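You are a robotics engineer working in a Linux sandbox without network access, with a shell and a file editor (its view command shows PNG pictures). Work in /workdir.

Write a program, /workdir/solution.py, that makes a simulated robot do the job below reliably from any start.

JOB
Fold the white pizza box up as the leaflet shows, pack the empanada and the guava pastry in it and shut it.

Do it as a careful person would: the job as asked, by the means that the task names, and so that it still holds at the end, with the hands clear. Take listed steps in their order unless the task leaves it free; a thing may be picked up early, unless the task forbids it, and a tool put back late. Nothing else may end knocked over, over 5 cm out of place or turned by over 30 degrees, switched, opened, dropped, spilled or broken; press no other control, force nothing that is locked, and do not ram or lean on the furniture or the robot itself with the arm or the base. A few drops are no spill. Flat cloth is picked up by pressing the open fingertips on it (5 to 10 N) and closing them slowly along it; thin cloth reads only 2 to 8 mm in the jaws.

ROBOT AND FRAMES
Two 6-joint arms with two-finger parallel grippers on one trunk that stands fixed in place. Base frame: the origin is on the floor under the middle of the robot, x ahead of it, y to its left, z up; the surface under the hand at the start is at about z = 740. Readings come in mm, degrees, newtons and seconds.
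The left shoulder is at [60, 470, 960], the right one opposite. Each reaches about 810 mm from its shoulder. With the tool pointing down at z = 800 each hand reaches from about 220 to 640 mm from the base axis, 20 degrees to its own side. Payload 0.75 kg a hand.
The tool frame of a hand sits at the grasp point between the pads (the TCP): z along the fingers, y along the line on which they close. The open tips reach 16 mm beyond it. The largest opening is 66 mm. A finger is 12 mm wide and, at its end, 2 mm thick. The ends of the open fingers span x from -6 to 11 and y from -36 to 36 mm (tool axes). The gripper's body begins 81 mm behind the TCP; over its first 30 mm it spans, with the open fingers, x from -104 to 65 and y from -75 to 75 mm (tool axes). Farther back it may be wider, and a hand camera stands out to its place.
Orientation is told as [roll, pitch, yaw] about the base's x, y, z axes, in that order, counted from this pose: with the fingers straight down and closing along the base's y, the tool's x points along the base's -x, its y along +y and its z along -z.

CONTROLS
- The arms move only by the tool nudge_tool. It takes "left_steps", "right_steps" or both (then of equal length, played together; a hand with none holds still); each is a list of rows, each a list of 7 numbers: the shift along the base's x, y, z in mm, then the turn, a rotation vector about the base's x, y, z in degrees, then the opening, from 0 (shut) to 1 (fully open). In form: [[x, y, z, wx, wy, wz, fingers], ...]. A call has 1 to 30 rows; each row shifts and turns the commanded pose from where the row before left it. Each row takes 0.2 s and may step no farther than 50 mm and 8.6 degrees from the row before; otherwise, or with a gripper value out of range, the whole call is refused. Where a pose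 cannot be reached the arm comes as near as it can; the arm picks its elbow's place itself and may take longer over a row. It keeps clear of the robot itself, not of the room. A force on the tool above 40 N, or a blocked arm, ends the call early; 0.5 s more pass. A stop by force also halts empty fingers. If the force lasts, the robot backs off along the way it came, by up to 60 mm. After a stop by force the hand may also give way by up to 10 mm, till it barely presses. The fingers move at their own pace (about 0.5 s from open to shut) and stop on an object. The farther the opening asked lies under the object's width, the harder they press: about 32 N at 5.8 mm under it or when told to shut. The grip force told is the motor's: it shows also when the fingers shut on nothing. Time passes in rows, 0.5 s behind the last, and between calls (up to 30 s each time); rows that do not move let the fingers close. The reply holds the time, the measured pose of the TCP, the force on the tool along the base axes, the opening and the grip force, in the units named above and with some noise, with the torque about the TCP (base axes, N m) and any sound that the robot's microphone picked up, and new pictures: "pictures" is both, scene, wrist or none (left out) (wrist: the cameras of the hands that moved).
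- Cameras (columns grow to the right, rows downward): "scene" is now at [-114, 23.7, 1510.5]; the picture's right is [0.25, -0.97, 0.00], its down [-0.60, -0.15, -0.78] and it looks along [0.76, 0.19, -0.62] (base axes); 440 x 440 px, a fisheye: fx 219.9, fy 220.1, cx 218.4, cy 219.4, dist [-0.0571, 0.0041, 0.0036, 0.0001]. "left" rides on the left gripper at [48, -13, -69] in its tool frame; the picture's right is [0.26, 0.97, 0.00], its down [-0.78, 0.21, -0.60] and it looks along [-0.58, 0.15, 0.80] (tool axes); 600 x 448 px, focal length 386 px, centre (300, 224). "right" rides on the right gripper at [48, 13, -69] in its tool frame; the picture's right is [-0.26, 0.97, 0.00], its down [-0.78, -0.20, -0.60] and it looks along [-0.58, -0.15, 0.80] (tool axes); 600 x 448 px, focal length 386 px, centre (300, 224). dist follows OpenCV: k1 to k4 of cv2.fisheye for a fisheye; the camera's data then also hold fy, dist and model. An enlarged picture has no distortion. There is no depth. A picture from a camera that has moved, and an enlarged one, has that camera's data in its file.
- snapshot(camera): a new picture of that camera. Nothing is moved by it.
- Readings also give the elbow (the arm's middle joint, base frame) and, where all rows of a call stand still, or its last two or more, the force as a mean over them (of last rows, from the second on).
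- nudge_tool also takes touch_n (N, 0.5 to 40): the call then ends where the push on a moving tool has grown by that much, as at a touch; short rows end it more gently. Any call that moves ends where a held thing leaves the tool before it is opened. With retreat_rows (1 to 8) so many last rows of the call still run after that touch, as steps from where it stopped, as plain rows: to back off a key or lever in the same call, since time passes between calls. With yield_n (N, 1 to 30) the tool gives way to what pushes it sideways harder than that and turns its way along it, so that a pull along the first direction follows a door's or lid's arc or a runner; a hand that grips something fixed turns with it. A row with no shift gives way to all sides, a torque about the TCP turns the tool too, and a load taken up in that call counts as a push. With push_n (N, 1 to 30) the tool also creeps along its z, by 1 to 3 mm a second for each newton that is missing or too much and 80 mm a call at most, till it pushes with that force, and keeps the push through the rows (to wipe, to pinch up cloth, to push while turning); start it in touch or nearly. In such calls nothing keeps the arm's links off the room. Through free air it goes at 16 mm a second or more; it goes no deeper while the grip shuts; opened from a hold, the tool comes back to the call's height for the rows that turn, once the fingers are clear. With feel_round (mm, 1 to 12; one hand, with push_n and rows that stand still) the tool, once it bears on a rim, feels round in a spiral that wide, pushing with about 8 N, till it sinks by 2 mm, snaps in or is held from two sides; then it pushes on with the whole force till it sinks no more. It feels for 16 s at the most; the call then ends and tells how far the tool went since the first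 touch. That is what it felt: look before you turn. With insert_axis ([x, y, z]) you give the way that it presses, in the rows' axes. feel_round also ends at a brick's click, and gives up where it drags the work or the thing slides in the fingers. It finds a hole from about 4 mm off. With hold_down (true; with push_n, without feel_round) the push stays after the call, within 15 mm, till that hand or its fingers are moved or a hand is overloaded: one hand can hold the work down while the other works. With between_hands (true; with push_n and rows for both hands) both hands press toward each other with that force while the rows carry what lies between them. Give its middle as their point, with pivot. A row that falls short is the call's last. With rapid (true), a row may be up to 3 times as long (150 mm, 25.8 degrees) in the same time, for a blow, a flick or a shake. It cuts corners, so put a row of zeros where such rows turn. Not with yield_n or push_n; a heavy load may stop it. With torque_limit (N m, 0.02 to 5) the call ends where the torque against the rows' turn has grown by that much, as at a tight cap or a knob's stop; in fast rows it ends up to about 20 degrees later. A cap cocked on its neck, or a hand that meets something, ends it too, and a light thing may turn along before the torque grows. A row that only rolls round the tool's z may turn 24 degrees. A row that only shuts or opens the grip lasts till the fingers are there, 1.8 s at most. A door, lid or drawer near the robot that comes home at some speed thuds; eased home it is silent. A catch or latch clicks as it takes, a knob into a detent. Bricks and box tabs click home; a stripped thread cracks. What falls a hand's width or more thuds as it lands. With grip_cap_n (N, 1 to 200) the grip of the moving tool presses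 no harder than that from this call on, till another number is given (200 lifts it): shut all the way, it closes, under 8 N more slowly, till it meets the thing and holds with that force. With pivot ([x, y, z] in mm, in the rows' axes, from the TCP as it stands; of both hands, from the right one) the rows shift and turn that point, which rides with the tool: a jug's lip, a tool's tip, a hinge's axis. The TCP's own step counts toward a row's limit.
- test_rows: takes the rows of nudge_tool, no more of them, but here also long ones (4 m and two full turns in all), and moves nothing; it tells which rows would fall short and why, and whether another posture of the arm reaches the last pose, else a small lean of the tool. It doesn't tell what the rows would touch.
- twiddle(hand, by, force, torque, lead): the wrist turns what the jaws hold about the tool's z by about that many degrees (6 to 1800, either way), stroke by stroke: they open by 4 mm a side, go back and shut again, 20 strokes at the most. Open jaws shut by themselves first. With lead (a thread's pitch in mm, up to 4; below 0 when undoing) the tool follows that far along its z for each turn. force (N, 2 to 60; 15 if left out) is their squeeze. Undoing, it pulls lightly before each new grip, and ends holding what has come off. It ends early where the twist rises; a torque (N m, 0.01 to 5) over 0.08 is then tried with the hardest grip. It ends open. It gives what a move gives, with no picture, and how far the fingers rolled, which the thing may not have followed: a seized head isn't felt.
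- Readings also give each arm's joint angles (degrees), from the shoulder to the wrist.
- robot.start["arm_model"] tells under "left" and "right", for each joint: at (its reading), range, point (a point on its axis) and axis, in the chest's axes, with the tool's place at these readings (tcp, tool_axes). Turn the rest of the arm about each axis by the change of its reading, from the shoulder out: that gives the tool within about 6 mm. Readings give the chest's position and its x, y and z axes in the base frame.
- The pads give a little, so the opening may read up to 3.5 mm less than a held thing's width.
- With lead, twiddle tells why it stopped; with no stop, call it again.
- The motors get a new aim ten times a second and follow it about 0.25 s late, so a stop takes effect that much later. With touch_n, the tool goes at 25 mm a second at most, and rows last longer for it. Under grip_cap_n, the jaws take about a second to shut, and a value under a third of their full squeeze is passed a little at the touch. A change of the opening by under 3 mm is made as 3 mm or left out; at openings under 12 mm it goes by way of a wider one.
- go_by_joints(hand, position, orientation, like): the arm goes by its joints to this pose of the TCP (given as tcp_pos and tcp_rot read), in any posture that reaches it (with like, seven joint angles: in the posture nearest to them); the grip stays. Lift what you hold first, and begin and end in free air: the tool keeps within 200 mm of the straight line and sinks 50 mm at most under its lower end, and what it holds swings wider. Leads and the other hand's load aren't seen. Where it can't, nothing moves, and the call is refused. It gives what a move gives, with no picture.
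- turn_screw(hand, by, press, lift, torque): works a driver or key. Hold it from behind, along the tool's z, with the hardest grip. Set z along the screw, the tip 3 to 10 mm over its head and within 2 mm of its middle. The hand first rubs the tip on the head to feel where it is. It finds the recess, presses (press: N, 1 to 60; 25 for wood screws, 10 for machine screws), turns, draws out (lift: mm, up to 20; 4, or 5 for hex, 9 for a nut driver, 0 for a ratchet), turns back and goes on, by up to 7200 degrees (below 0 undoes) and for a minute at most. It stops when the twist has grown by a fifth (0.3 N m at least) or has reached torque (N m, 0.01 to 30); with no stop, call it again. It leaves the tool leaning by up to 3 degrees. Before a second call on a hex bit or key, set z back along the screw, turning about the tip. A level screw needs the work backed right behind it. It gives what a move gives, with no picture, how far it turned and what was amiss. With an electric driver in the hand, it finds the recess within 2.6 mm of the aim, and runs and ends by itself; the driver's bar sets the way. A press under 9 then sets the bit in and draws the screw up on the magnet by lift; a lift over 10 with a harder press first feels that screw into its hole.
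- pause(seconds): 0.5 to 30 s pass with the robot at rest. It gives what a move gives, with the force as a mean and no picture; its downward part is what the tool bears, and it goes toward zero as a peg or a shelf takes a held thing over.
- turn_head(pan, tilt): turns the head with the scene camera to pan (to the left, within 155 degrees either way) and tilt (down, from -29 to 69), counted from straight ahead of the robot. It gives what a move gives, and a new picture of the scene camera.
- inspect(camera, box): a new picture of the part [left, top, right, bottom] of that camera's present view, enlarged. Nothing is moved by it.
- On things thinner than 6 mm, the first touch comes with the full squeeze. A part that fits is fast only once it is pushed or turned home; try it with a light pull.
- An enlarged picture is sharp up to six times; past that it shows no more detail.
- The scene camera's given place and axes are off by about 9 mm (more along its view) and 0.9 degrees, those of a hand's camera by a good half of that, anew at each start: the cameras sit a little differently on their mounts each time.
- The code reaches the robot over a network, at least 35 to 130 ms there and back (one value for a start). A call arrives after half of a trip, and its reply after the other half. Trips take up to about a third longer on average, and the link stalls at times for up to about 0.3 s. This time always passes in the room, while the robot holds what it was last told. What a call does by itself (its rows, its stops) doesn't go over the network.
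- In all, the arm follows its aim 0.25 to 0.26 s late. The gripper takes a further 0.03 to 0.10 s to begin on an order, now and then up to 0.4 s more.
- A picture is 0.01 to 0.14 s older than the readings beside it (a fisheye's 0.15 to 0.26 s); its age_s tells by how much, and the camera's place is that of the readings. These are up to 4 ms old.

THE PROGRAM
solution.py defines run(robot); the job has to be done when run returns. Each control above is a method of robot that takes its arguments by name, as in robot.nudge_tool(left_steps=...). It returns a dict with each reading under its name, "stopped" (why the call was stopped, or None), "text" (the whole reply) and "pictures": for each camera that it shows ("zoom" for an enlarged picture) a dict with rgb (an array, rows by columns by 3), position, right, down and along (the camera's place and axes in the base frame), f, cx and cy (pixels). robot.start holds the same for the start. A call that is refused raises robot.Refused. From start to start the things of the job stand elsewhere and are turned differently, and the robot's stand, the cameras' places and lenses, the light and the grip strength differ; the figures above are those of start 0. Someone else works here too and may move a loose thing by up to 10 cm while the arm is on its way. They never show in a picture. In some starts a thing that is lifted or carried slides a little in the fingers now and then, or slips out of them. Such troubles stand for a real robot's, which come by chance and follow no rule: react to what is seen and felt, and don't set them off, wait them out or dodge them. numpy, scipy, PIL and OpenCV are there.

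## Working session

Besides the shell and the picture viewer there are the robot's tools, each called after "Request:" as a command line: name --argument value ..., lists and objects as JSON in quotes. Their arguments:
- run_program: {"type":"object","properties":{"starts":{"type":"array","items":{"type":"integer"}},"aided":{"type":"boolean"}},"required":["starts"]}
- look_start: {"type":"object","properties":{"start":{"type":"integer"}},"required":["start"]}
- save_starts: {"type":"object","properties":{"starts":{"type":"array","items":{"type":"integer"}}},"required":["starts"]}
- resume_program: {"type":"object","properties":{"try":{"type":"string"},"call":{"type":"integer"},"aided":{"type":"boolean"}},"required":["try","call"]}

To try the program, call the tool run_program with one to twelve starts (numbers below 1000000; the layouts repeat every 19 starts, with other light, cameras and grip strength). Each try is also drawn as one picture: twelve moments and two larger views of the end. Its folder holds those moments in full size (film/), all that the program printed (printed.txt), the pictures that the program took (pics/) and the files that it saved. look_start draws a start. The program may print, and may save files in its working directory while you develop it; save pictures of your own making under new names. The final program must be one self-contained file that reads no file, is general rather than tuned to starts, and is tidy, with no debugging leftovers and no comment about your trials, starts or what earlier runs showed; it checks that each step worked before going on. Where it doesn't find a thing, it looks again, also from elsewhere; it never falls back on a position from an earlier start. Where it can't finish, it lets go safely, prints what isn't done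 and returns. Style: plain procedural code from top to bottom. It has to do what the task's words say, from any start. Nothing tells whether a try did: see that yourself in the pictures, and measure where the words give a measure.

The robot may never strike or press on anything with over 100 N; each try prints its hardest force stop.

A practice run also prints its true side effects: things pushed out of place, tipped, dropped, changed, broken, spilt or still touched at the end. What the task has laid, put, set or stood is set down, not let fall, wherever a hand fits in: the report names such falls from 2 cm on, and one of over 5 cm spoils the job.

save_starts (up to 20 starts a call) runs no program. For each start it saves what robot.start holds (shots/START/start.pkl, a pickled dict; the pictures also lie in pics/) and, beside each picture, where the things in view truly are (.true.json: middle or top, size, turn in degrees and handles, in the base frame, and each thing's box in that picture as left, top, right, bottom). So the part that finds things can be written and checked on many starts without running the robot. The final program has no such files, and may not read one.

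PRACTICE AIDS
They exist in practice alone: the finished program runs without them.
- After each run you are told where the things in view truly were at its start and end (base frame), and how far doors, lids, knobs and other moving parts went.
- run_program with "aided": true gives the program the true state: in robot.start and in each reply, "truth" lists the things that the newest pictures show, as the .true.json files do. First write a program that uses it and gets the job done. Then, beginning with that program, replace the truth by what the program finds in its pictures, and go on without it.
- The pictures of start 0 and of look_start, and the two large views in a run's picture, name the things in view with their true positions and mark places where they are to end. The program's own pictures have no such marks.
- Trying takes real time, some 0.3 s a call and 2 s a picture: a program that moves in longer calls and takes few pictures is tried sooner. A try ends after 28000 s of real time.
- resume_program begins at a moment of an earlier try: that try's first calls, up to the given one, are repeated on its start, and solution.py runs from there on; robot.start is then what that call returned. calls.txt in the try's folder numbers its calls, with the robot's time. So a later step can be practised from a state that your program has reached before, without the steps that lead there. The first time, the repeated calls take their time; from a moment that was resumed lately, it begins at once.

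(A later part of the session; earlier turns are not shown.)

```bash
cd /workdir/src; ls -la; python3 final.py /workdir/solution.py; wc /workdir/solution.py; cp /workdir/solution.py /workdir/bak/clean_0945.py; cp -r /workdir/src /workdir/bak/src_0945
```

```text
total 168
drwxr-xr-x  2 agent agent  4096 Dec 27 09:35 .
drwxr-xr-x 10 agent agent  4096 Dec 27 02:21 ..
-rw-r--r--  1 agent agent 12269 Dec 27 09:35 a_base.py
-rw-r--r--  1 agent agent  3470 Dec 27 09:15 b_food.py
-rw-r--r--  1 agent agent  2747 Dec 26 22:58 b_model.py
-rw-r--r--  1 agent agent 12765 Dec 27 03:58 c_cam.py
-rw-r--r--  1 agent agent  8639 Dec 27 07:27 d_track.py
-rw-r--r--  1 agent agent  6813 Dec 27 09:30 dry.py
-rw-r--r--  1 agent agent 33899 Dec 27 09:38 e_job.py
-rw-r--r--  1 agent agent   127 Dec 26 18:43 ed.py
-rw-r--r--  1 agent agent  5306 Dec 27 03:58 final.py
-rwxr-xr-x  1 agent agent   294 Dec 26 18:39 mk.sh
-rw-r--r--  1 agent agent   555 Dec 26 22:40 t_1.py
-rw-r--r--  1 agent agent   739 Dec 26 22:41 t_2.py
-rw-r--r--  1 agent agent   819 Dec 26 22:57 t_3.py
-rw-r--r--  1 agent agent  1480 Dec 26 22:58 t_4.py
-rw-r--r--  1 agent agent   604 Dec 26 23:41 t_5.py
-rw-r--r--  1 agent agent  1465 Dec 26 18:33 t_food.py
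-rw-r--r--  1 agent agent   358 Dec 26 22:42 t_lib.py
-rw-r--r--  1 agent agent  1472 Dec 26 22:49 t_margin.py
-rw-r--r--  1 agent agent   851 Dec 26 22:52 t_show.py
-rw-r--r--  1 agent agent  3207 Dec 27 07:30 t_track.py
-rw-r--r--  1 agent agent   602 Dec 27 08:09 x_grip.py
-rw-r--r--  1 agent agent  7855 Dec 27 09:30 z_dev.py
1888 lines; []
 1887 11365 85530 /workdir/solution.py
```

Request:
run_program --starts '[162,163,164,165,166,167,168,169,170,171,172,173]'

```text
start 162: the program ran to its end; ended at 650 s after 301 calls; force stops 0; side effects: none; picture: runs/116_start162/film.png
truly, at the start (base frame, mm): white pizza box middle [367.0, 1.0, 741.0], turned 6.0 degrees; empanada middle [392.0, -307.0, 755.0], turned 102.0 degrees; white pizza box inside top [367.0, 3.0, 743.0], turned 6.0 degrees; guava pastry middle [292.0, -318.0, 755.0], turned 92.0 degrees; small baking sheet middle [342.0, -313.0, 744.0], turned 96.0 degrees; white pizza box inner wall middle [386.0, -163.0, 741.0], turned to 0.0 degrees (shut 90.0, open 0.0); white pizza box left side middle [262.0, -11.0, 741.0], turned to 0.0 degrees (shut 90.0, open 0.0); white pizza box wall top middle [383.0, -136.0, 741.0], turned to -0.0 degrees (shut 90.0, open 0.0); white pizza box left back ear middle [250.0, 99.0, 741.0], turned to 0.0 degrees (shut 90.0, open 0.0); white pizza box back wall middle [355.0, 111.0, 741.0], turned to -0.0 degrees (shut 90.0, open 0.0); white pizza box front wall middle [380.0, -109.0, 741.0], turned to -0.0 degrees (shut 90.0, open 0.0); white pizza box left front ear middle [275.0, -123.0, 741.0], turned to -0.0 degrees (shut 90.0, open 0.0); white pizza box right front ear middle [485.0, -99.0, 741.0], turned to -0.0 degrees (shut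 90.0, open 0.0); white pizza box left lid wing middle [248.0, 208.0, 741.0], turned to 0.0 degrees (shut 90.0, open 0.0); white pizza box right side middle [472.0, 13.0, 741.0], turned to 0.0 degrees (shut 90.0, open 0.0); white pizza box lid middle [343.0, 216.0, 741.0], turned to 0.0 degrees (shut 90.0, open 0.0)
truly, at the end (base frame, mm): white pizza box middle [325.0, 69.0, 741.0], turned 4.0 degrees; white pizza box inside top [325.0, 71.0, 743.0], turned 4.0 degrees; small baking sheet middle [355.0, -309.0, 744.0], turned 96.0 degrees; white pizza box back wall middle [320.0, 156.0, 766.0], turned to 87.3 degrees (shut 90.0, open 0.0); white pizza box right back ear middle [375.0, 156.0, 766.0], turned to 89.4 degrees (shut 90.0, open 0.0); sauce lid middle [380.0, 602.0, 754.0], turned -90.0 degrees; white pizza box left back ear middle [266.0, 149.0, 766.0], turned to 89.4 degrees (shut 90.0, open 0.0); pot divider middle [435.0, 640.0, 766.0], turned -90.0 degrees; drying board middle [385.0, 640.0, 751.0], turned -90.0 degrees; white pizza box lid middle [325.0, 76.0, 790.0], turned to 92.2 degrees (shut 90.0, open 0.0); sauce tub middle [380.0, 678.0, 763.0], turned -90.0 degrees; white pizza box right lid wing middle [403.0, 78.0, 772.0], turned to 87.8 degrees (shut 90.0, open 0.0); white pizza box right side middle [407.0, 74.0, 766.0], turned to 89.6 degrees (shut 90.0, open 0.0); carrier lid middle [205.0, 660.0, 748.0], turned -90.0 degrees; white pizza box left lid wing middle [248.0, 68.0, 772.0], turned to 89.8 degrees (shut 90.0, open 0.0); white pizza box left side middle [244.0, 64.0, 766.0], turned to 89.6 degrees (shut 90.0, open 0.0)
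truly, parts that move: white pizza box inner wall turns from 90 (shut) to 0 (open) degrees: 0 at the start, 0 to 107 on the way, 98 at the end; white pizza box left side turns from 90 (shut) to 0 (open) degrees: 0 at the start, 0 to 147.5 on the way, 89.6 at the end; white pizza box wall top turns from 90 (shut) to 0 (open) degrees: -0 at the start, -0 to 98.1 on the way, 81 at the end; white pizza box left back ear turns from 90 (shut) to 0 (open) degrees: 0 at the start, -31.2 to 150 on the way, 89.4 at the end; white pizza box back wall turns from 90 (shut) to 0 (open) degrees: -0 at the start, -0.5 to 90.6 on the way, 87.3 at the end; white pizza box front wall turns from 90 (shut) to 0 (open) degrees: -0 at the start, -0.1 to 90.3 on the way, 89.5 at the end; white pizza box left front ear turns from 90 (shut) to 0 (open) degrees: -0 at the start, -31.3 to 142.4 on the way, 89.6 at the end; white pizza box right front ear turns from 90 (shut) to 0 (open) degrees: -0 at the start, -13.4 to 140.3 on the way, 89.7 at the end
The box is folded, packed and shut.

start 163: the program ran to its end; ended at 628 s after 290 calls; force stops 0; side effects: none; picture: runs/116_start163/film.png
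truly, at the start (base frame, mm): white pizza box middle [260.0, 144.0, 741.0], turned -3.0 degrees; empanada middle [298.0, -145.0, 755.0], turned -84.0 degrees; white pizza box inside top [260.0, 145.0, 743.0], turned -3.0 degrees; guava pastry middle [398.0, -146.0, 755.0], turned -94.0 degrees; white pizza box right back ear middle [370.0, 249.0, 741.0], turned to 0.0 degrees (shut 90.0, open 0.0); white pizza box right side middle [366.0, 139.0, 741.0], turned to 0.0 degrees (shut 90.0, open 0.0); small baking sheet middle [348.0, -146.0, 744.0], turned -90.0 degrees; white pizza box back wall middle [265.0, 254.0, 741.0], turned to -0.0 degrees (shut 90.0, open 0.0); pizza box leaflet middle [613.0, 124.0, 873.0], turned -87.0 degrees; white pizza box right lid wing middle [365.0, 358.0, 741.0], turned to 0.0 degrees (shut 90.0, open 0.0); white pizza box inner wall middle [253.0, -21.0, 741.0], turned to 0.0 degrees (shut 90.0, open 0.0); white pizza box right front ear middle [360.0, 26.0, 741.0], turned to -0.0 degrees (shut 90.0, open 0.0); white pizza box lid middle [270.0, 360.0, 741.0], turned to 0.0 degrees (shut 90.0, open 0.0); white pizza box front wall middle [255.0, 33.0, 741.0], turned to -0.0 degrees (shut 90.0, open 0.0); white pizza box lid flap middle [274.0, 460.0, 741.0], turned to 0.0 degrees (shut 90.0, open 0.0)
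truly, at the end (base frame, mm): white pizza box middle [329.0, 72.0, 741.0], turned 0.0 degrees; white pizza box inside top [329.0, 74.0, 743.0], turned 0.0 degrees; guava pastry middle [361.0, 71.0, 754.0], turned -91.0 degrees; white pizza box back wall middle [329.0, 160.0, 766.0], turned to 87.7 degrees (shut 90.0, open 0.0); white pizza box right back ear middle [384.0, 155.0, 766.0], turned to 89.7 degrees (shut 90.0, open 0.0); white pizza box left back ear middle [274.0, 156.0, 766.0], turned to 89.4 degrees (shut 90.0, open 0.0); small baking sheet middle [357.0, -142.0, 744.0], turned -91.0 degrees; white pizza box lid middle [329.0, 79.0, 787.0], turned to 94.3 degrees (shut 90.0, open 0.0); white pizza box right lid wing middle [407.0, 76.0, 768.0], turned to 87.8 degrees (shut 90.0, open 0.0); white pizza box left lid wing middle [252.0, 77.0, 768.0], turned to 89.2 degrees (shut 90.0, open 0.0); white pizza box right side middle [411.0, 72.0, 766.0], turned to 89.6 degrees (shut 90.0, open 0.0); white pizza box left side middle [247.0, 72.0, 766.0], turned to 89.6 degrees (shut 90.0, open 0.0); white pizza box wall top middle [329.0, -11.0, 790.0], turned to 81.0 degrees (shut 90.0, open 0.0); white pizza box front wall middle [329.0, -15.0, 766.0], turned to 89.5 degrees (shut 90.0, open 0.0); pizza box leaflet middle [621.0, 120.0, 873.0], turned -89.0 degrees; white pizza box inner wall middle [329.0, -8.0, 767.0], turned to 98.0 degrees (shut 90.0, open 0.0)
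truly, parts that move: white pizza box right back ear turns from 90 (shut) to 0 (open) degrees: 0 at the start, -15 to 153.4 on the way, 89.7 at the end; white pizza box right side turns from 90 (shut) to 0 (open) degrees: 0 at the start, 0 to 141.7 on the way, 89.6 at the end; white pizza box back wall turns from 90 (shut) to 0 (open) degrees: -0 at the start, -0.9 to 90.5 on the way, 87.7 at the end; white pizza box right lid wing turns from 90 (shut) to 0 (open) degrees: 0 at the start, 0 to 148.2 on the way, 87.8 at the end; white pizza box inner wall turns from 90 (shut) to 0 (open) degrees: 0 at the start, 0 to 110.4 on the way, 98 at the end; white pizza box right front ear turns from 90 (shut) to 0 (open) degrees: -0 at the start, -15.1 to 140.8 on the way, 89.6 at the end; white pizza box lid turns from 90 (shut) to 0 (open) degrees: 0 at the start, -0.3 to 94.3 on the way, 94.3 at the end; white pizza box front wall turns from 90 (shut) to 0 (open) degrees: -0 at the start, -0.3 to 90.4 on the way, 89.5 at the end
The box is folded, packed and shut.

start 164: the program ran to its end; ended at 654 s after 295 calls; force stops 0; side effects: none; picture: runs/116_start164/film.png
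truly, at the start (base frame, mm): white pizza box middle [401.0, 3.0, 741.0], turned -3.0 degrees; empanada middle [391.0, -322.0, 755.0], turned -77.0 degrees; white pizza box inside top [401.0, 4.0, 743.0], turned -3.0 degrees; guava pastry middle [490.0, -311.0, 755.0], turned -87.0 degrees; small baking sheet middle [441.0, -317.0, 744.0], turned -83.0 degrees; white pizza box left side middle [295.0, 9.0, 741.0], turned to 0.0 degrees (shut 90.0, open 0.0); white pizza box inner wall middle [391.0, -162.0, 741.0], turned to 0.0 degrees (shut 90.0, open 0.0); white pizza box left front ear middle [289.0, -104.0, 741.0], turned to -0.0 degrees (shut 90.0, open 0.0); white pizza box left back ear middle [302.0, 119.0, 741.0], turned to 0.0 degrees (shut 90.0, open 0.0); white pizza box wall top middle [393.0, -135.0, 741.0], turned to -0.0 degrees (shut 90.0, open 0.0); white pizza box front wall middle [394.0, -108.0, 741.0], turned to -0.0 degrees (shut 90.0, open 0.0); white pizza box back wall middle [407.0, 113.0, 741.0], turned to -0.0 degrees (shut 90.0, open 0.0); white pizza box right front ear middle [500.0, -116.0, 741.0], turned to -0.0 degrees (shut 90.0, open 0.0); white pizza box right side middle [506.0, -4.0, 741.0], turned to 0.0 degrees (shut 90.0, open 0.0); white pizza box left lid wing middle [318.0, 227.0, 741.0], turned to 0.0 degrees (shut 90.0, open 0.0); white pizza box right back ear middle [513.0, 106.0, 741.0], turned to 0.0 degrees (shut 90.0, open 0.0)
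truly, at the end (base frame, mm): white pizza box middle [325.0, 71.0, 741.0], turned 2.0 degrees; white pizza box inside top [325.0, 73.0, 743.0], turned 2.0 degrees; guava pastry middle [358.0, 71.0, 754.0], turned -88.0 degrees; small baking sheet middle [456.0, -313.0, 744.0], turned -84.0 degrees; white pizza box back wall middle [322.0, 159.0, 766.0], turned to 87.4 degrees (shut 90.0, open 0.0); white pizza box right back ear middle [377.0, 157.0, 766.0], turned to 89.4 degrees (shut 90.0, open 0.0); white pizza box left back ear middle [268.0, 153.0, 766.0], turned to 89.4 degrees (shut 90.0, open 0.0); carrier lid middle [305.0, 660.0, 748.0], turned -90.0 degrees; white pizza box lid middle [325.0, 78.0, 788.0], turned to 93.3 degrees (shut 90.0, open 0.0); drying board middle [485.0, 640.0, 751.0], turned -90.0 degrees; white pizza box right lid wing middle [403.0, 78.0, 770.0], turned to 88.1 degrees (shut 90.0, open 0.0); white pizza box right side middle [407.0, 74.0, 766.0], turned to 89.5 degrees (shut 90.0, open 0.0); white pizza box left lid wing middle [248.0, 72.0, 770.0], turned to 88.8 degrees (shut 90.0, open 0.0); sauce tub middle [480.0, 678.0, 763.0], turned -90.0 degrees; white pizza box left side middle [244.0, 68.0, 766.0], turned to 89.5 degrees (shut 90.0, open 0.0); white pizza box wall top middle [329.0, -12.0, 790.0], turned to 88.9 degrees (shut 90.0, open 0.0)
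truly, parts that move: white pizza box left side turns from 90 (shut) to 0 (open) degrees: 0 at the start, 0 to 146.8 on the way, 89.5 at the end; white pizza box inner wall turns from 90 (shut) to 0 (open) degrees: 0 at the start, 0 to 107.4 on the way, 90.2 at the end; white pizza box left front ear turns from 90 (shut) to 0 (open) degrees: -0 at the start, -28 to 144.7 on the way, 89.6 at the end; white pizza box left back ear turns from 90 (shut) to 0 (open) degrees: 0 at the start, -28 to 147.7 on the way, 89.4 at the end; white pizza box wall top turns from 90 (shut) to 0 (open) degrees: -0 at the start, -0 to 97.5 on the way, 88.9 at the end; white pizza box front wall turns from 90 (shut) to 0 (open) degrees: -0 at the start, -0.2 to 90.4 on the way, 89.4 at the end; white pizza box back wall turns from 90 (shut) to 0 (open) degrees: -0 at the start, -0.4 to 90.8 on the way, 87.4 at the end; white pizza box right front ear turns from 90 (shut) to 0 (open) degrees: -0 at the start, -12.8 to 140.2 on the way, 89.6 at the end
The box is folded, packed and shut.

start 165: the program ran to its end; ended at 638 s after 295 calls; force stops 0; side effects: none; picture: runs/116_start165/film.png
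truly, at the start (base frame, mm): white pizza box middle [297.0, 134.0, 741.0], turned 18.0 degrees; empanada middle [475.0, -210.0, 755.0], turned -72.0 degrees; white pizza box inside top [297.0, 136.0, 743.0], turned 18.0 degrees; guava pastry middle [573.0, -189.0, 755.0], turned -82.0 degrees; white pizza box right side middle [398.0, 166.0, 741.0], turned to 0.0 degrees (shut 90.0, open 0.0); white pizza box right front ear middle [432.0, 59.0, 741.0], turned to -0.0 degrees (shut 90.0, open 0.0); white pizza box right back ear middle [364.0, 271.0, 741.0], turned to 0.0 degrees (shut 90.0, open 0.0); white pizza box front wall middle [331.0, 29.0, 741.0], turned to -0.0 degrees (shut 90.0, open 0.0); white pizza box back wall middle [263.0, 239.0, 741.0], turned to -0.0 degrees (shut 90.0, open 0.0); white pizza box wall top middle [340.0, 2.0, 741.0], turned to -0.0 degrees (shut 90.0, open 0.0); white pizza box inner wall middle [348.0, -23.0, 741.0], turned to 0.0 degrees (shut 90.0, open 0.0); white pizza box left side middle [197.0, 102.0, 741.0], turned to 0.0 degrees (shut 90.0, open 0.0); white pizza box left front ear middle [231.0, -5.0, 741.0], turned to -0.0 degrees (shut 90.0, open 0.0); pizza box leaflet middle [660.0, 212.0, 873.0], turned -84.0 degrees; white pizza box right lid wing middle [321.0, 372.0, 741.0], turned to 0.0 degrees (shut 90.0, open 0.0); white pizza box lid middle [231.0, 340.0, 741.0], turned to -0.0 degrees (shut 90.0, open 0.0)
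truly, at the end (base frame, mm): white pizza box middle [322.0, 79.0, 741.0], turned -3.0 degrees; empanada middle [292.0, 83.0, 754.0], turned -94.0 degrees; white pizza box inside top [322.0, 80.0, 743.0], turned -3.0 degrees; guava pastry middle [353.0, 81.0, 754.0], turned -93.0 degrees; white pizza box back wall middle [327.0, 166.0, 766.0], turned to 87.5 degrees (shut 90.0, open 0.0); white pizza box left back ear middle [272.0, 165.0, 766.0], turned to 89.4 degrees (shut 90.0, open 0.0); white pizza box right back ear middle [381.0, 159.0, 766.0], turned to 89.7 degrees (shut 90.0, open 0.0); small baking sheet middle [536.0, -194.0, 744.0], turned -78.0 degrees; white pizza box lid middle [322.0, 86.0, 787.0], turned to 93.9 degrees (shut 90.0, open 0.0); white pizza box left lid wing middle [245.0, 87.0, 769.0], turned to 87.8 degrees (shut 90.0, open 0.0); white pizza box right lid wing middle [400.0, 79.0, 769.0], turned to 88.2 degrees (shut 90.0, open 0.0); white pizza box left side middle [240.0, 83.0, 766.0], turned to 89.6 degrees (shut 90.0, open 0.0); white pizza box right side middle [404.0, 74.0, 766.0], turned to 89.6 degrees (shut 90.0, open 0.0); sauce lid middle [430.0, 702.0, 754.0], turned -90.0 degrees; white pizza box wall top middle [318.0, -5.0, 790.0], turned to 81.8 degrees (shut 90.0, open 0.0); white pizza box front wall middle [317.0, -8.0, 766.0], turned to 89.5 degrees (shut 90.0, open 0.0)
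truly, parts that move: white pizza box right side turns from 90 (shut) to 0 (open) degrees: 0 at the start, 0 to 141.5 on the way, 89.6 at the end; white pizza box right front ear turns from 90 (shut) to 0 (open) degrees: -0 at the start, -14.5 to 141.1 on the way, 89.6 at the end; white pizza box right back ear turns from 90 (shut) to 0 (open) degrees: 0 at the start, -14.5 to 155.1 on the way, 89.7 at the end; white pizza box front wall turns from 90 (shut) to 0 (open) degrees: -0 at the start, -0.1 to 90.5 on the way, 89.5 at the end; white pizza box back wall turns from 90 (shut) to 0 (open) degrees: -0 at the start, -0.5 to 89.9 on the way, 87.5 at the end; white pizza box wall top turns from 90 (shut) to 0 (open) degrees: -0 at the start, -0 to 98.9 on the way, 81.8 at the end; white pizza box inner wall turns from 90 (shut) to 0 (open) degrees: 0 at the start, 0 to 107.6 on the way, 97.3 at the end; white pizza box left side turns from 90 (shut) to 0 (open) degrees: 0 at the start, 0 to 147 on the way, 89.6 at the end
The box is folded, packed and shut.

start 166: the program ran to its end; ended at 648 s after 293 calls; force stops 0; side effects: none; picture: runs/116_start166/film.png
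truly, at the start (base frame, mm): white pizza box middle [499.0, 170.0, 741.0], turned -13.0 degrees; empanada middle [415.0, -122.0, 755.0], turned -108.0 degrees; white pizza box inside top [500.0, 172.0, 743.0], turned -13.0 degrees; guava pastry middle [506.0, -162.0, 755.0], turned -118.0 degrees; white pizza box left back ear middle [422.0, 302.0, 741.0], turned to 0.0 degrees (shut 90.0, open 0.0); white pizza box left side middle [397.0, 194.0, 741.0], turned to 0.0 degrees (shut 90.0, open 0.0); white pizza box back wall middle [525.0, 278.0, 741.0], turned to -0.0 degrees (shut 90.0, open 0.0); small baking sheet middle [460.0, -142.0, 744.0], turned -114.0 degrees; white pizza box inner wall middle [461.0, 9.0, 741.0], turned to 0.0 degrees (shut 90.0, open 0.0); white pizza box left lid wing middle [457.0, 406.0, 741.0], turned to 0.0 degrees (shut 90.0, open 0.0); white pizza box left front ear middle [371.0, 85.0, 741.0], turned to -0.0 degrees (shut 90.0, open 0.0); white pizza box wall top middle [468.0, 36.0, 741.0], turned to -0.0 degrees (shut 90.0, open 0.0); white pizza box lid middle [549.0, 381.0, 741.0], turned to 0.0 degrees (shut 90.0, open 0.0); white pizza box front wall middle [474.0, 62.0, 741.0], turned to -0.0 degrees (shut 90.0, open 0.0); white pizza box right back ear middle [627.0, 253.0, 741.0], turned to 0.0 degrees (shut 90.0, open 0.0); white pizza box right side middle [602.0, 146.0, 741.0], turned to 0.0 degrees (shut 90.0, open 0.0)
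truly, at the end (base frame, mm): white pizza box middle [329.0, 77.0, 741.0], turned 2.0 degrees; empanada middle [295.0, 71.0, 754.0], turned -89.0 degrees; white pizza box inside top [329.0, 79.0, 743.0], turned 2.0 degrees; guava pastry middle [360.0, 75.0, 754.0], turned -89.0 degrees; white pizza box back wall middle [326.0, 165.0, 766.0], turned to 87.3 degrees (shut 90.0, open 0.0); white pizza box right back ear middle [381.0, 163.0, 766.0], turned to 89.4 degrees (shut 90.0, open 0.0); white pizza box left back ear middle [272.0, 159.0, 766.0], turned to 89.4 degrees (shut 90.0, open 0.0); small baking sheet middle [479.0, -158.0, 744.0], turned -115.0 degrees; white pizza box lid middle [329.0, 84.0, 790.0], turned to 92.0 degrees (shut 90.0, open 0.0); white pizza box right lid wing middle [407.0, 84.0, 772.0], turned to 88.6 degrees (shut 90.0, open 0.0); white pizza box right side middle [411.0, 80.0, 766.0], turned to 89.6 degrees (shut 90.0, open 0.0); white pizza box left lid wing middle [253.0, 78.0, 772.0], turned to 90.7 degrees (shut 90.0, open 0.0); white pizza box left side middle [248.0, 74.0, 766.0], turned to 89.6 degrees (shut 90.0, open 0.0); white pizza box wall top middle [332.0, -6.0, 790.0], turned to 81.7 degrees (shut 90.0, open 0.0); white pizza box front wall middle [332.0, -10.0, 766.0], turned to 89.5 degrees (shut 90.0, open 0.0); white pizza box left front ear middle [280.0, -8.0, 766.0], turned to 89.6 degrees (shut 90.0, open 0.0)
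truly, parts that move: white pizza box left back ear turns from 90 (shut) to 0 (open) degrees: 0 at the start, -50 to 150.3 on the way, 89.4 at the end; white pizza box left side turns from 90 (shut) to 0 (open) degrees: 0 at the start, -0.3 to 152.2 on the way, 89.6 at the end; white pizza box back wall turns from 90 (shut) to 0 (open) degrees: -0 at the start, -0.4 to 90.6 on the way, 87.3 at the end; white pizza box inner wall turns from 90 (shut) to 0 (open) degrees: 0 at the start, 0 to 108.3 on the way, 97.4 at the end; white pizza box left lid wing turns from 90 (shut) to 0 (open) degrees: 0 at the start, 0 to 154.6 on the way, 90.7 at the end; white pizza box left front ear turns from 90 (shut) to 0 (open) degrees: -0 at the start, -50.1 to 144.3 on the way, 89.6 at the end; white pizza box wall top turns from 90 (shut) to 0 (open) degrees: -0 at the start, -0.3 to 98.5 on the way, 81.7 at the end; white pizza box lid turns from 90 (shut) to 0 (open) degrees: 0 at the start, -0.2 to 92.7 on the way, 92 at the end
The box is folded, packed and shut.

start 167: the program ran to its end; ended at 622 s after 289 calls; force stops 0; side effects: none; picture: runs/116_start167/film.png
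truly, at the start (base frame, mm): white pizza box middle [330.0, 35.0, 741.0], turned 24.0 degrees; empanada middle [485.0, -207.0, 755.0], turned -171.0 degrees; white pizza box inside top [330.0, 37.0, 743.0], turned 24.0 degrees; guava pastry middle [491.0, -307.0, 755.0], turned 179.0 degrees; white pizza box back wall middle [286.0, 137.0, 741.0], turned to -0.0 degrees (shut 90.0, open 0.0); white pizza box right side middle [427.0, 78.0, 741.0], turned to -0.0 degrees (shut 90.0, open 0.0); white pizza box right back ear middle [383.0, 179.0, 741.0], turned to 0.0 degrees (shut 90.0, open 0.0); small baking sheet middle [488.0, -257.0, 744.0], turned -177.0 degrees; white pizza box left side middle [233.0, -7.0, 741.0], turned to 0.0 degrees (shut 90.0, open 0.0); white pizza box front wall middle [375.0, -66.0, 741.0], turned to -0.0 degrees (shut 90.0, open 0.0); white pizza box right front ear middle [472.0, -26.0, 741.0], turned to -0.0 degrees (shut 90.0, open 0.0); white pizza box lid middle [244.0, 234.0, 741.0], turned to -0.0 degrees (shut 90.0, open 0.0); white pizza box wall top middle [385.0, -91.0, 741.0], turned to -0.0 degrees (shut 90.0, open 0.0); white pizza box right lid wing middle [330.0, 275.0, 741.0], turned to 0.0 degrees (shut 90.0, open 0.0); white pizza box left front ear middle [278.0, -110.0, 741.0], turned to -0.0 degrees (shut 90.0, open 0.0); white pizza box inner wall middle [396.0, -116.0, 741.0], turned to -0.0 degrees (shut 90.0, open 0.0)
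truly, at the end (base frame, mm): white pizza box middle [325.0, 69.0, 741.0], turned -1.0 degrees; empanada middle [294.0, 63.0, 754.0], turned -91.0 degrees; white pizza box inside top [325.0, 71.0, 743.0], turned -1.0 degrees; guava pastry middle [356.0, 62.0, 754.0], turned -91.0 degrees; small baking sheet middle [489.0, -254.0, 744.0], turned -176.0 degrees; white pizza box back wall middle [326.0, 157.0, 766.0], turned to 87.4 degrees (shut 90.0, open 0.0); white pizza box right back ear middle [381.0, 152.0, 766.0], turned to 89.4 degrees (shut 90.0, open 0.0); white pizza box left back ear middle [272.0, 153.0, 766.0], turned to 89.4 degrees (shut 90.0, open 0.0); white pizza box lid middle [325.0, 76.0, 789.0], turned to 93.2 degrees (shut 90.0, open 0.0); white pizza box right lid wing middle [403.0, 72.0, 770.0], turned to 88.4 degrees (shut 90.0, open 0.0); white pizza box left lid wing middle [248.0, 74.0, 770.0], turned to 88.4 degrees (shut 90.0, open 0.0); sauce lid middle [480.0, 652.0, 754.0], turned -90.0 degrees; white pizza box right side middle [407.0, 68.0, 766.0], turned to 89.6 degrees (shut 90.0, open 0.0); white pizza box left side middle [243.0, 70.0, 766.0], turned to 89.6 degrees (shut 90.0, open 0.0); white pizza box wall top middle [324.0, -14.0, 790.0], turned to 83.6 degrees (shut 90.0, open 0.0); carrier lid middle [305.0, 710.0, 748.0], turned -90.0 degrees
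truly, parts that move: white pizza box back wall turns from 90 (shut) to 0 (open) degrees: -0 at the start, -0.5 to 90.7 on the way, 87.4 at the end; white pizza box right side turns from 90 (shut) to 0 (open) degrees: -0 at the start, -0 to 142.7 on the way, 89.6 at the end; white pizza box right back ear turns from 90 (shut) to 0 (open) degrees: 0 at the start, -18.1 to 153.8 on the way, 89.4 at the end; white pizza box left side turns from 90 (shut) to 0 (open) degrees: 0 at the start, 0 to 146.8 on the way, 89.6 at the end; white pizza box front wall turns from 90 (shut) to 0 (open) degrees: -0 at the start, -0.2 to 90.6 on the way, 89.4 at the end; white pizza box right front ear turns from 90 (shut) to 0 (open) degrees: -0 at the start, -18.1 to 142.2 on the way, 89.6 at the end; white pizza box lid turns from 90 (shut) to 0 (open) degrees: -0 at the start, -0.2 to 93.2 on the way, 93.2 at the end; white pizza box wall top turns from 90 (shut) to 0 (open) degrees: -0 at the start, -0 to 97.9 on the way, 83.6 at the end
The box is folded, packed and shut.

start 168: the program ran to its end; ended at 701 s after 320 calls; force stops 1, the hardest at 40 N; side effects: none; picture: runs/116_start168/film.png
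truly, at the start (base frame, mm): white pizza box middle [435.0, 168.0, 741.0], turned -38.0 degrees; empanada middle [387.0, -218.0, 755.0], turned 7.0 degrees; white pizza box inside top [436.0, 170.0, 743.0], turned -38.0 degrees; guava pastry middle [385.0, -118.0, 755.0], turned -3.0 degrees; white pizza box left side middle [352.0, 234.0, 741.0], turned to 0.0 degrees (shut 90.0, open 0.0); white pizza box left front ear middle [283.0, 145.0, 741.0], turned to -0.0 degrees (shut 90.0, open 0.0); small baking sheet middle [386.0, -168.0, 744.0], turned 1.0 degrees; white pizza box left back ear middle [420.0, 320.0, 741.0], turned to 0.0 degrees (shut 90.0, open 0.0); white pizza box front wall middle [367.0, 81.0, 741.0], turned to -0.0 degrees (shut 90.0, open 0.0); white pizza box back wall middle [504.0, 255.0, 741.0], turned to -0.0 degrees (shut 90.0, open 0.0); white pizza box wall top middle [350.0, 60.0, 741.0], turned to -0.0 degrees (shut 90.0, open 0.0); white pizza box inner wall middle [333.0, 38.0, 741.0], turned to 0.0 degrees (shut 90.0, open 0.0); white pizza box right front ear middle [449.0, 15.0, 741.0], turned to -0.0 degrees (shut 90.0, open 0.0); white pizza box right side middle [518.0, 103.0, 741.0], turned to 0.0 degrees (shut 90.0, open 0.0); white pizza box left lid wing middle [496.0, 400.0, 741.0], turned to 0.0 degrees (shut 90.0, open 0.0); white pizza box right back ear middle [586.0, 190.0, 741.0], turned to 0.0 degrees (shut 90.0, open 0.0)
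truly, at the end (base frame, mm): white pizza box middle [333.0, 75.0, 741.0], turned -2.0 degrees; white pizza box inside top [333.0, 77.0, 743.0], turned -2.0 degrees; guava pastry middle [300.0, 77.0, 754.0], turned 89.0 degrees; small baking sheet middle [387.0, -167.0, 744.0], turned 1.0 degrees; white pizza box back wall middle [336.0, 163.0, 766.0], turned to 87.5 degrees (shut 90.0, open 0.0); white pizza box left back ear middle [282.0, 161.0, 766.0], turned to 89.4 degrees (shut 90.0, open 0.0); white pizza box right back ear middle [391.0, 156.0, 766.0], turned to 90.4 degrees (shut 90.0, open 0.0); white pizza box lid middle [333.0, 82.0, 789.0], turned to 92.6 degrees (shut 90.0, open 0.0); white pizza box left lid wing middle [256.0, 82.0, 771.0], turned to 87.8 degrees (shut 90.0, open 0.0); white pizza box right lid wing middle [411.0, 76.0, 771.0], turned to 88.5 degrees (shut 90.0, open 0.0); white pizza box left side middle [252.0, 78.0, 766.0], turned to 89.6 degrees (shut 90.0, open 0.0); white pizza box right side middle [415.0, 72.0, 766.0], turned to 89.6 degrees (shut 90.0, open 0.0); white pizza box wall top middle [330.0, -8.0, 790.0], turned to 81.0 degrees (shut 90.0, open 0.0); white pizza box front wall middle [330.0, -11.0, 766.0], turned to 89.5 degrees (shut 90.0, open 0.0); white pizza box right front ear middle [383.0, -10.0, 766.0], turned to 89.6 degrees (shut 90.0, open 0.0); white pizza box inner wall middle [330.0, -4.0, 767.0], turned to 98.0 degrees (shut 90.0, open 0.0)
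truly, parts that move: white pizza box left side turns from 90 (shut) to 0 (open) degrees: 0 at the start, 0 to 145.4 on the way, 89.6 at the end; white pizza box left front ear turns from 90 (shut) to 0 (open) degrees: -0 at the start, -25.8 to 145.5 on the way, 89.6 at the end; white pizza box left back ear turns from 90 (shut) to 0 (open) degrees: 0 at the start, -25.7 to 150.5 on the way, 89.4 at the end; white pizza box front wall turns from 90 (shut) to 0 (open) degrees: -0 at the start, -0.1 to 91.5 on the way, 89.5 at the end; white pizza box back wall turns from 90 (shut) to 0 (open) degrees: -0 at the start, -0.8 to 90.6 on the way, 87.5 at the end; white pizza box wall top turns from 90 (shut) to 0 (open) degrees: -0 at the start, -0 to 97.6 on the way, 81 at the end; white pizza box inner wall turns from 90 (shut) to 0 (open) degrees: 0 at the start, 0 to 107.3 on the way, 98 at the end; white pizza box right front ear turns from 90 (shut) to 0 (open) degrees: -0 at the start, -12.4 to 142.6 on the way, 89.6 at the end
Could not yet roll the front wall in: stopped in row 2 (right hand): the force on the tool passed its limit at 40 N (the readings are from after the stop); the commanded pose is now the measured one
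The box is folded, packed and shut.

start 169: the program ran to its end; ended at 666 s after 315 calls; force stops 0; side effects: none; picture: runs/116_start169/film.png
truly, at the start (base frame, mm): white pizza box middle [393.0, 127.0, 741.0], turned -15.0 degrees; empanada middle [453.0, -205.0, 755.0], turned 84.0 degrees; white pizza box inside top [393.0, 129.0, 743.0], turned -15.0 degrees; guava pastry middle [356.0, -184.0, 755.0], turned 74.0 degrees; small baking sheet middle [404.0, -195.0, 744.0], turned 78.0 degrees; white pizza box inner wall middle [351.0, -32.0, 741.0], turned to 0.0 degrees (shut 90.0, open 0.0); white pizza box wall top middle [358.0, -6.0, 741.0], turned to -0.0 degrees (shut 90.0, open 0.0); white pizza box right front ear middle [466.0, -8.0, 741.0], turned to -0.0 degrees (shut 90.0, open 0.0); white pizza box front wall middle [365.0, 20.0, 741.0], turned to -0.0 degrees (shut 90.0, open 0.0); white pizza box left side middle [290.0, 154.0, 741.0], turned to 0.0 degrees (shut 90.0, open 0.0); white pizza box left front ear middle [262.0, 45.0, 741.0], turned to -0.0 degrees (shut 90.0, open 0.0); white pizza box back wall middle [421.0, 235.0, 741.0], turned to -0.0 degrees (shut 90.0, open 0.0); white pizza box left back ear middle [318.0, 261.0, 741.0], turned to 0.0 degrees (shut 90.0, open 0.0); white pizza box right side middle [495.0, 101.0, 741.0], turned to 0.0 degrees (shut 90.0, open 0.0); white pizza box right back ear middle [523.0, 207.0, 741.0], turned to 0.0 degrees (shut 90.0, open 0.0); white pizza box lid middle [447.0, 337.0, 741.0], turned to 0.0 degrees (shut 90.0, open 0.0)
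truly, at the end (base frame, mm): white pizza box middle [332.0, 67.0, 741.0], turned -1.0 degrees; empanada middle [362.0, 68.0, 754.0], turned 88.0 degrees; white pizza box inside top [332.0, 69.0, 743.0], turned -1.0 degrees; guava pastry middle [301.0, 65.0, 754.0], turned 90.0 degrees; small baking sheet middle [406.0, -194.0, 744.0], turned 78.0 degrees; white pizza box back wall middle [334.0, 155.0, 766.0], turned to 87.5 degrees (shut 90.0, open 0.0); white pizza box right back ear middle [389.0, 149.0, 766.0], turned to 90.3 degrees (shut 90.0, open 0.0); white pizza box left back ear middle [280.0, 152.0, 766.0], turned to 89.4 degrees (shut 90.0, open 0.0); white pizza box lid middle [333.0, 74.0, 789.0], turned to 93.1 degrees (shut 90.0, open 0.0); white pizza box right lid wing middle [410.0, 70.0, 770.0], turned to 88.3 degrees (shut 90.0, open 0.0); white pizza box left lid wing middle [255.0, 73.0, 770.0], turned to 87.8 degrees (shut 90.0, open 0.0); white pizza box right side middle [414.0, 66.0, 766.0], turned to 89.6 degrees (shut 90.0, open 0.0); white pizza box left side middle [251.0, 69.0, 766.0], turned to 89.5 degrees (shut 90.0, open 0.0); sauce lid middle [380.0, 702.0, 754.0], turned -90.0 degrees; white pizza box wall top middle [331.0, -16.0, 790.0], turned to 80.3 degrees (shut 90.0, open 0.0); white pizza box front wall middle [330.0, -19.0, 766.0], turned to 89.5 degrees (shut 90.0, open 0.0)
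truly, parts that move: white pizza box inner wall turns from 90 (shut) to 0 (open) degrees: 0 at the start, 0 to 110.3 on the way, 98.7 at the end; white pizza box wall top turns from 90 (shut) to 0 (open) degrees: -0 at the start, -0 to 97.6 on the way, 80.3 at the end; white pizza box right front ear turns from 90 (shut) to 0 (open) degrees: -0 at the start, -11.5 to 140.2 on the way, 89.7 at the end; white pizza box front wall turns from 90 (shut) to 0 (open) degrees: -0 at the start, -0.2 to 90.4 on the way, 89.5 at the end; white pizza box left side turns from 90 (shut) to 0 (open) degrees: 0 at the start, 0 to 146.7 on the way, 89.5 at the end; white pizza box left front ear turns from 90 (shut) to 0 (open) degrees: -0 at the start, -27.9 to 142.8 on the way, 89.7 at the end; white pizza box back wall turns from 90 (shut) to 0 (open) degrees: -0 at the start, -0.6 to 90.7 on the way, 87.5 at the end; white pizza box left back ear turns from 90 (shut) to 0 (open) degrees: 0 at the start, -27.9 to 143.8 on the way, 89.4 at the end
Could not yet pack the empanada: the empanada has been moved
The box is folded, packed and shut.

start 170: the program ran to its end; ended at 666 s after 311 calls; force stops 0; side effects: none; picture: runs/116_start170/film.png
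truly, at the start (base frame, mm): white pizza box middle [351.0, 103.0, 741.0], turned -34.0 degrees; empanada middle [499.0, -194.0, 755.0], turned -105.0 degrees; white pizza box inside top [352.0, 105.0, 743.0], turned -34.0 degrees; guava pastry middle [592.0, -230.0, 755.0], turned -115.0 degrees; white pizza box front wall middle [290.0, 11.0, 741.0], turned to -0.0 degrees (shut 90.0, open 0.0); white pizza box left side middle [263.0, 162.0, 741.0], turned to 0.0 degrees (shut 90.0, open 0.0); white pizza box right side middle [439.0, 45.0, 741.0], turned to 0.0 degrees (shut 90.0, open 0.0); white pizza box wall top middle [275.0, -12.0, 741.0], turned to -0.0 degrees (shut 90.0, open 0.0); white pizza box back wall middle [413.0, 195.0, 741.0], turned to -0.0 degrees (shut 90.0, open 0.0); white pizza box right front ear middle [377.0, -49.0, 741.0], turned to -0.0 degrees (shut 90.0, open 0.0); white pizza box inner wall middle [260.0, -34.0, 741.0], turned to 0.0 degrees (shut 90.0, open 0.0); white pizza box left back ear middle [324.0, 253.0, 741.0], turned to 0.0 degrees (shut 90.0, open 0.0); white pizza box right back ear middle [500.0, 137.0, 741.0], turned to 0.0 degrees (shut 90.0, open 0.0); white pizza box lid middle [471.0, 283.0, 741.0], turned to 0.0 degrees (shut 90.0, open 0.0); white pizza box left lid wing middle [393.0, 339.0, 741.0], turned to 0.0 degrees (shut 90.0, open 0.0); white pizza box right lid wing middle [552.0, 233.0, 741.0], turned to 0.0 degrees (shut 90.0, open 0.0)
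truly, at the end (base frame, mm): white pizza box middle [321.0, 68.0, 741.0], turned -1.0 degrees; empanada middle [289.0, 67.0, 754.0], turned -91.0 degrees; white pizza box inside top [321.0, 70.0, 743.0], turned -1.0 degrees; guava pastry middle [352.0, 67.0, 754.0], turned -92.0 degrees; white pizza box back wall middle [323.0, 156.0, 766.0], turned to 87.4 degrees (shut 90.0, open 0.0); white pizza box right back ear middle [378.0, 151.0, 766.0], turned to 89.4 degrees (shut 90.0, open 0.0); white pizza box left back ear middle [268.0, 153.0, 766.0], turned to 89.4 degrees (shut 90.0, open 0.0); small baking sheet middle [547.0, -212.0, 744.0], turned -111.0 degrees; white pizza box lid middle [321.0, 76.0, 789.0], turned to 92.9 degrees (shut 90.0, open 0.0); white pizza box right lid wing middle [399.0, 71.0, 770.0], turned to 87.8 degrees (shut 90.0, open 0.0); white pizza box left lid wing middle [244.0, 74.0, 770.0], turned to 89.3 degrees (shut 90.0, open 0.0); white pizza box right side middle [403.0, 67.0, 766.0], turned to 89.6 degrees (shut 90.0, open 0.0); white pizza box left side middle [239.0, 70.0, 766.0], turned to 89.6 degrees (shut 90.0, open 0.0); white pizza box wall top middle [319.0, -15.0, 790.0], turned to 80.5 degrees (shut 90.0, open 0.0); white pizza box front wall middle [319.0, -18.0, 766.0], turned to 89.5 degrees (shut 90.0, open 0.0); white pizza box right front ear middle [371.0, -16.0, 766.0], turned to 89.6 degrees (shut 90.0, open 0.0)
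truly, parts that move: white pizza box front wall turns from 90 (shut) to 0 (open) degrees: -0 at the start, -0.1 to 90.9 on the way, 89.5 at the end; white pizza box left side turns from 90 (shut) to 0 (open) degrees: 0 at the start, 0 to 146.9 on the way, 89.6 at the end; white pizza box right side turns from 90 (shut) to 0 (open) degrees: 0 at the start, 0 to 139.4 on the way, 89.6 at the end; white pizza box wall top turns from 90 (shut) to 0 (open) degrees: -0 at the start, -0 to 98.6 on the way, 80.5 at the end; white pizza box back wall turns from 90 (shut) to 0 (open) degrees: -0 at the start, -0.6 to 90.6 on the way, 87.4 at the end; white pizza box right front ear turns from 90 (shut) to 0 (open) degrees: -0 at the start, -10.2 to 138.9 on the way, 89.6 at the end; white pizza box inner wall turns from 90 (shut) to 0 (open) degrees: 0 at the start, 0 to 109.6 on the way, 98.6 at the end; white pizza box left back ear turns from 90 (shut) to 0 (open) degrees: 0 at the start, -28.6 to 146.7 on the way, 89.4 at the end
The box is folded, packed and shut.

start 171: the program ran to its end; ended at 658 s after 289 calls; force stops 0; side effects: none; picture: runs/116_start171/film.png
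truly, at the start (base frame, mm): white pizza box middle [483.0, 73.0, 741.0], turned -9.0 degrees; empanada middle [377.0, -240.0, 755.0], turned -78.0 degrees; white pizza box inside top [484.0, 75.0, 743.0], turned -9.0 degrees; guava pastry middle [477.0, -230.0, 755.0], turned -88.0 degrees; white pizza box left side middle [379.0, 90.0, 741.0], turned to 0.0 degrees (shut 90.0, open 0.0); white pizza box left front ear middle [361.0, -21.0, 741.0], turned to -0.0 degrees (shut 90.0, open 0.0); white pizza box left back ear middle [397.0, 199.0, 741.0], turned to 0.0 degrees (shut 90.0, open 0.0); white pizza box front wall middle [466.0, -36.0, 741.0], turned to -0.0 degrees (shut 90.0, open 0.0); white pizza box wall top middle [461.0, -63.0, 741.0], turned to -0.0 degrees (shut 90.0, open 0.0); white pizza box back wall middle [501.0, 183.0, 741.0], turned to -0.0 degrees (shut 90.0, open 0.0); white pizza box inner wall middle [457.0, -90.0, 741.0], turned to 0.0 degrees (shut 90.0, open 0.0); white pizza box right side middle [588.0, 56.0, 741.0], turned to 0.0 degrees (shut 90.0, open 0.0); small baking sheet middle [427.0, -235.0, 744.0], turned -84.0 degrees; white pizza box left lid wing middle [425.0, 305.0, 741.0], turned to 0.0 degrees (shut 90.0, open 0.0); white pizza box right front ear middle [569.0, -55.0, 741.0], turned to -0.0 degrees (shut 90.0, open 0.0); white pizza box right back ear middle [605.0, 165.0, 741.0], turned to 0.0 degrees (shut 90.0, open 0.0)
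truly, at the end (base frame, mm): white pizza box middle [330.0, 68.0, 741.0], turned -3.0 degrees; white pizza box inside top [330.0, 70.0, 743.0], turned -3.0 degrees; guava pastry middle [362.0, 69.0, 754.0], turned -93.0 degrees; small baking sheet middle [441.0, -230.0, 744.0], turned -84.0 degrees; white pizza box back wall middle [334.0, 155.0, 766.0], turned to 89.1 degrees (shut 90.0, open 0.0); white pizza box left back ear middle [279.0, 154.0, 766.0], turned to 89.5 degrees (shut 90.0, open 0.0); white pizza box right back ear middle [388.0, 149.0, 766.0], turned to 89.7 degrees (shut 90.0, open 0.0); white pizza box lid middle [330.0, 74.0, 786.0], turned to 93.2 degrees (shut 90.0, open 0.0); sauce lid middle [480.0, 652.0, 754.0], turned -90.0 degrees; white pizza box left lid wing middle [252.0, 75.0, 767.0], turned to 87.8 degrees (shut 90.0, open 0.0); white pizza box right lid wing middle [407.0, 68.0, 767.0], turned to 89.6 degrees (shut 90.0, open 0.0); white pizza box left side middle [248.0, 72.0, 766.0], turned to 89.5 degrees (shut 90.0, open 0.0); white pizza box right side middle [411.0, 65.0, 766.0], turned to 89.5 degrees (shut 90.0, open 0.0); white pizza box wall top middle [326.0, -15.0, 790.0], turned to 81.3 degrees (shut 90.0, open 0.0); white pizza box front wall middle [326.0, -18.0, 766.0], turned to 89.5 degrees (shut 90.0, open 0.0); white pizza box right front ear middle [378.0, -17.0, 766.0], turned to 89.6 degrees (shut 90.0, open 0.0)
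truly, parts that move: white pizza box left side turns from 90 (shut) to 0 (open) degrees: 0 at the start, 0 to 146.9 on the way, 89.5 at the end; white pizza box left front ear turns from 90 (shut) to 0 (open) degrees: -0 at the start, -28.6 to 146.5 on the way, 89.6 at the end; white pizza box left back ear turns from 90 (shut) to 0 (open) degrees: 0 at the start, -28.5 to 144.1 on the way, 89.5 at the end; white pizza box front wall turns from 90 (shut) to 0 (open) degrees: -0 at the start, -0.1 to 90.6 on the way, 89.5 at the end; white pizza box wall top turns from 90 (shut) to 0 (open) degrees: -0 at the start, -0 to 98 on the way, 81.3 at the end; white pizza box back wall turns from 90 (shut) to 0 (open) degrees: -0 at the start, -0.9 to 90.6 on the way, 89.1 at the end; white pizza box inner wall turns from 90 (shut) to 0 (open) degrees: 0 at the start, 0 to 107 on the way, 97.7 at the end; white pizza box right side turns from 90 (shut) to 0 (open) degrees: 0 at the start, 0 to 141.4 on the way, 89.5 at the end
The box is folded, packed and shut.

start 172: the program ran to its end; ended at 643 s after 288 calls; force stops 0; side effects: none; picture: runs/116_start172/film.png
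truly, at the start (base frame, mm): white pizza box middle [360.0, 139.0, 742.0], turned 0.0 degrees; empanada middle [306.0, -127.0, 755.0], turned -86.0 degrees; white pizza box inside top [360.0, 140.0, 743.0], turned 0.0 degrees; guava pastry middle [406.0, -131.0, 755.0], turned -96.0 degrees; white pizza box back wall middle [359.0, 249.0, 741.0], turned to 0.0 degrees (shut 90.0, open 0.0); white pizza box right side middle [465.0, 139.0, 742.0], turned to -0.0 degrees (shut 90.0, open 0.0); white pizza box right back ear middle [465.0, 249.0, 742.0], turned to 0.0 degrees (shut 90.0, open 0.0); white pizza box left side middle [254.0, 138.0, 742.0], turned to -0.0 degrees (shut 90.0, open 0.0); white pizza box left back ear middle [254.0, 248.0, 741.0], turned to 0.0 degrees (shut 90.0, open 0.0); white pizza box front wall middle [360.0, 28.0, 742.0], turned to -0.0 degrees (shut 90.0, open 0.0); white pizza box lid middle [359.0, 355.0, 741.0], turned to 0.0 degrees (shut 90.0, open 0.0); white pizza box right front ear middle [466.0, 27.0, 742.0], turned to -0.0 degrees (shut 90.0, open 0.0); white pizza box wall top middle [360.0, 0.0, 742.0], turned to -0.0 degrees (shut 90.0, open 0.0); white pizza box right lid wing middle [454.0, 358.0, 741.0], turned to 0.0 degrees (shut 90.0, open 0.0); white pizza box left front ear middle [255.0, 26.0, 742.0], turned to 0.0 degrees (shut 90.0, open 0.0); small baking sheet middle [356.0, -129.0, 744.0], turned -92.0 degrees
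truly, at the end (base frame, mm): white pizza box middle [328.0, 67.0, 741.0], turned 0.0 degrees; empanada middle [298.0, 66.0, 754.0], turned -91.0 degrees; white pizza box inside top [328.0, 69.0, 743.0], turned 0.0 degrees; guava pastry middle [359.0, 65.0, 754.0], turned -91.0 degrees; white pizza box back wall middle [328.0, 154.0, 766.0], turned to 89.8 degrees (shut 90.0, open 0.0); white pizza box right back ear middle [383.0, 151.0, 766.0], turned to 89.6 degrees (shut 90.0, open 0.0); white pizza box left back ear middle [273.0, 151.0, 766.0], turned to 89.6 degrees (shut 90.0, open 0.0); small baking sheet middle [358.0, -128.0, 744.0], turned -92.0 degrees; white pizza box lid middle [328.0, 73.0, 786.0], turned to 92.5 degrees (shut 90.0, open 0.0); white pizza box right lid wing middle [405.0, 70.0, 767.0], turned to 87.8 degrees (shut 90.0, open 0.0); white pizza box right side middle [409.0, 67.0, 766.0], turned to 89.5 degrees (shut 90.0, open 0.0); white pizza box left lid wing middle [251.0, 70.0, 767.0], turned to 89.9 degrees (shut 90.0, open 0.0); white pizza box left side middle [246.0, 68.0, 766.0], turned to 89.4 degrees (shut 90.0, open 0.0); white pizza box wall top middle [328.0, -16.0, 790.0], turned to 81.4 degrees (shut 90.0, open 0.0); pizza box leaflet middle [679.0, 229.0, 873.0], turned -95.0 degrees; white pizza box front wall middle [328.0, -19.0, 766.0], turned to 89.5 degrees (shut 90.0, open 0.0)
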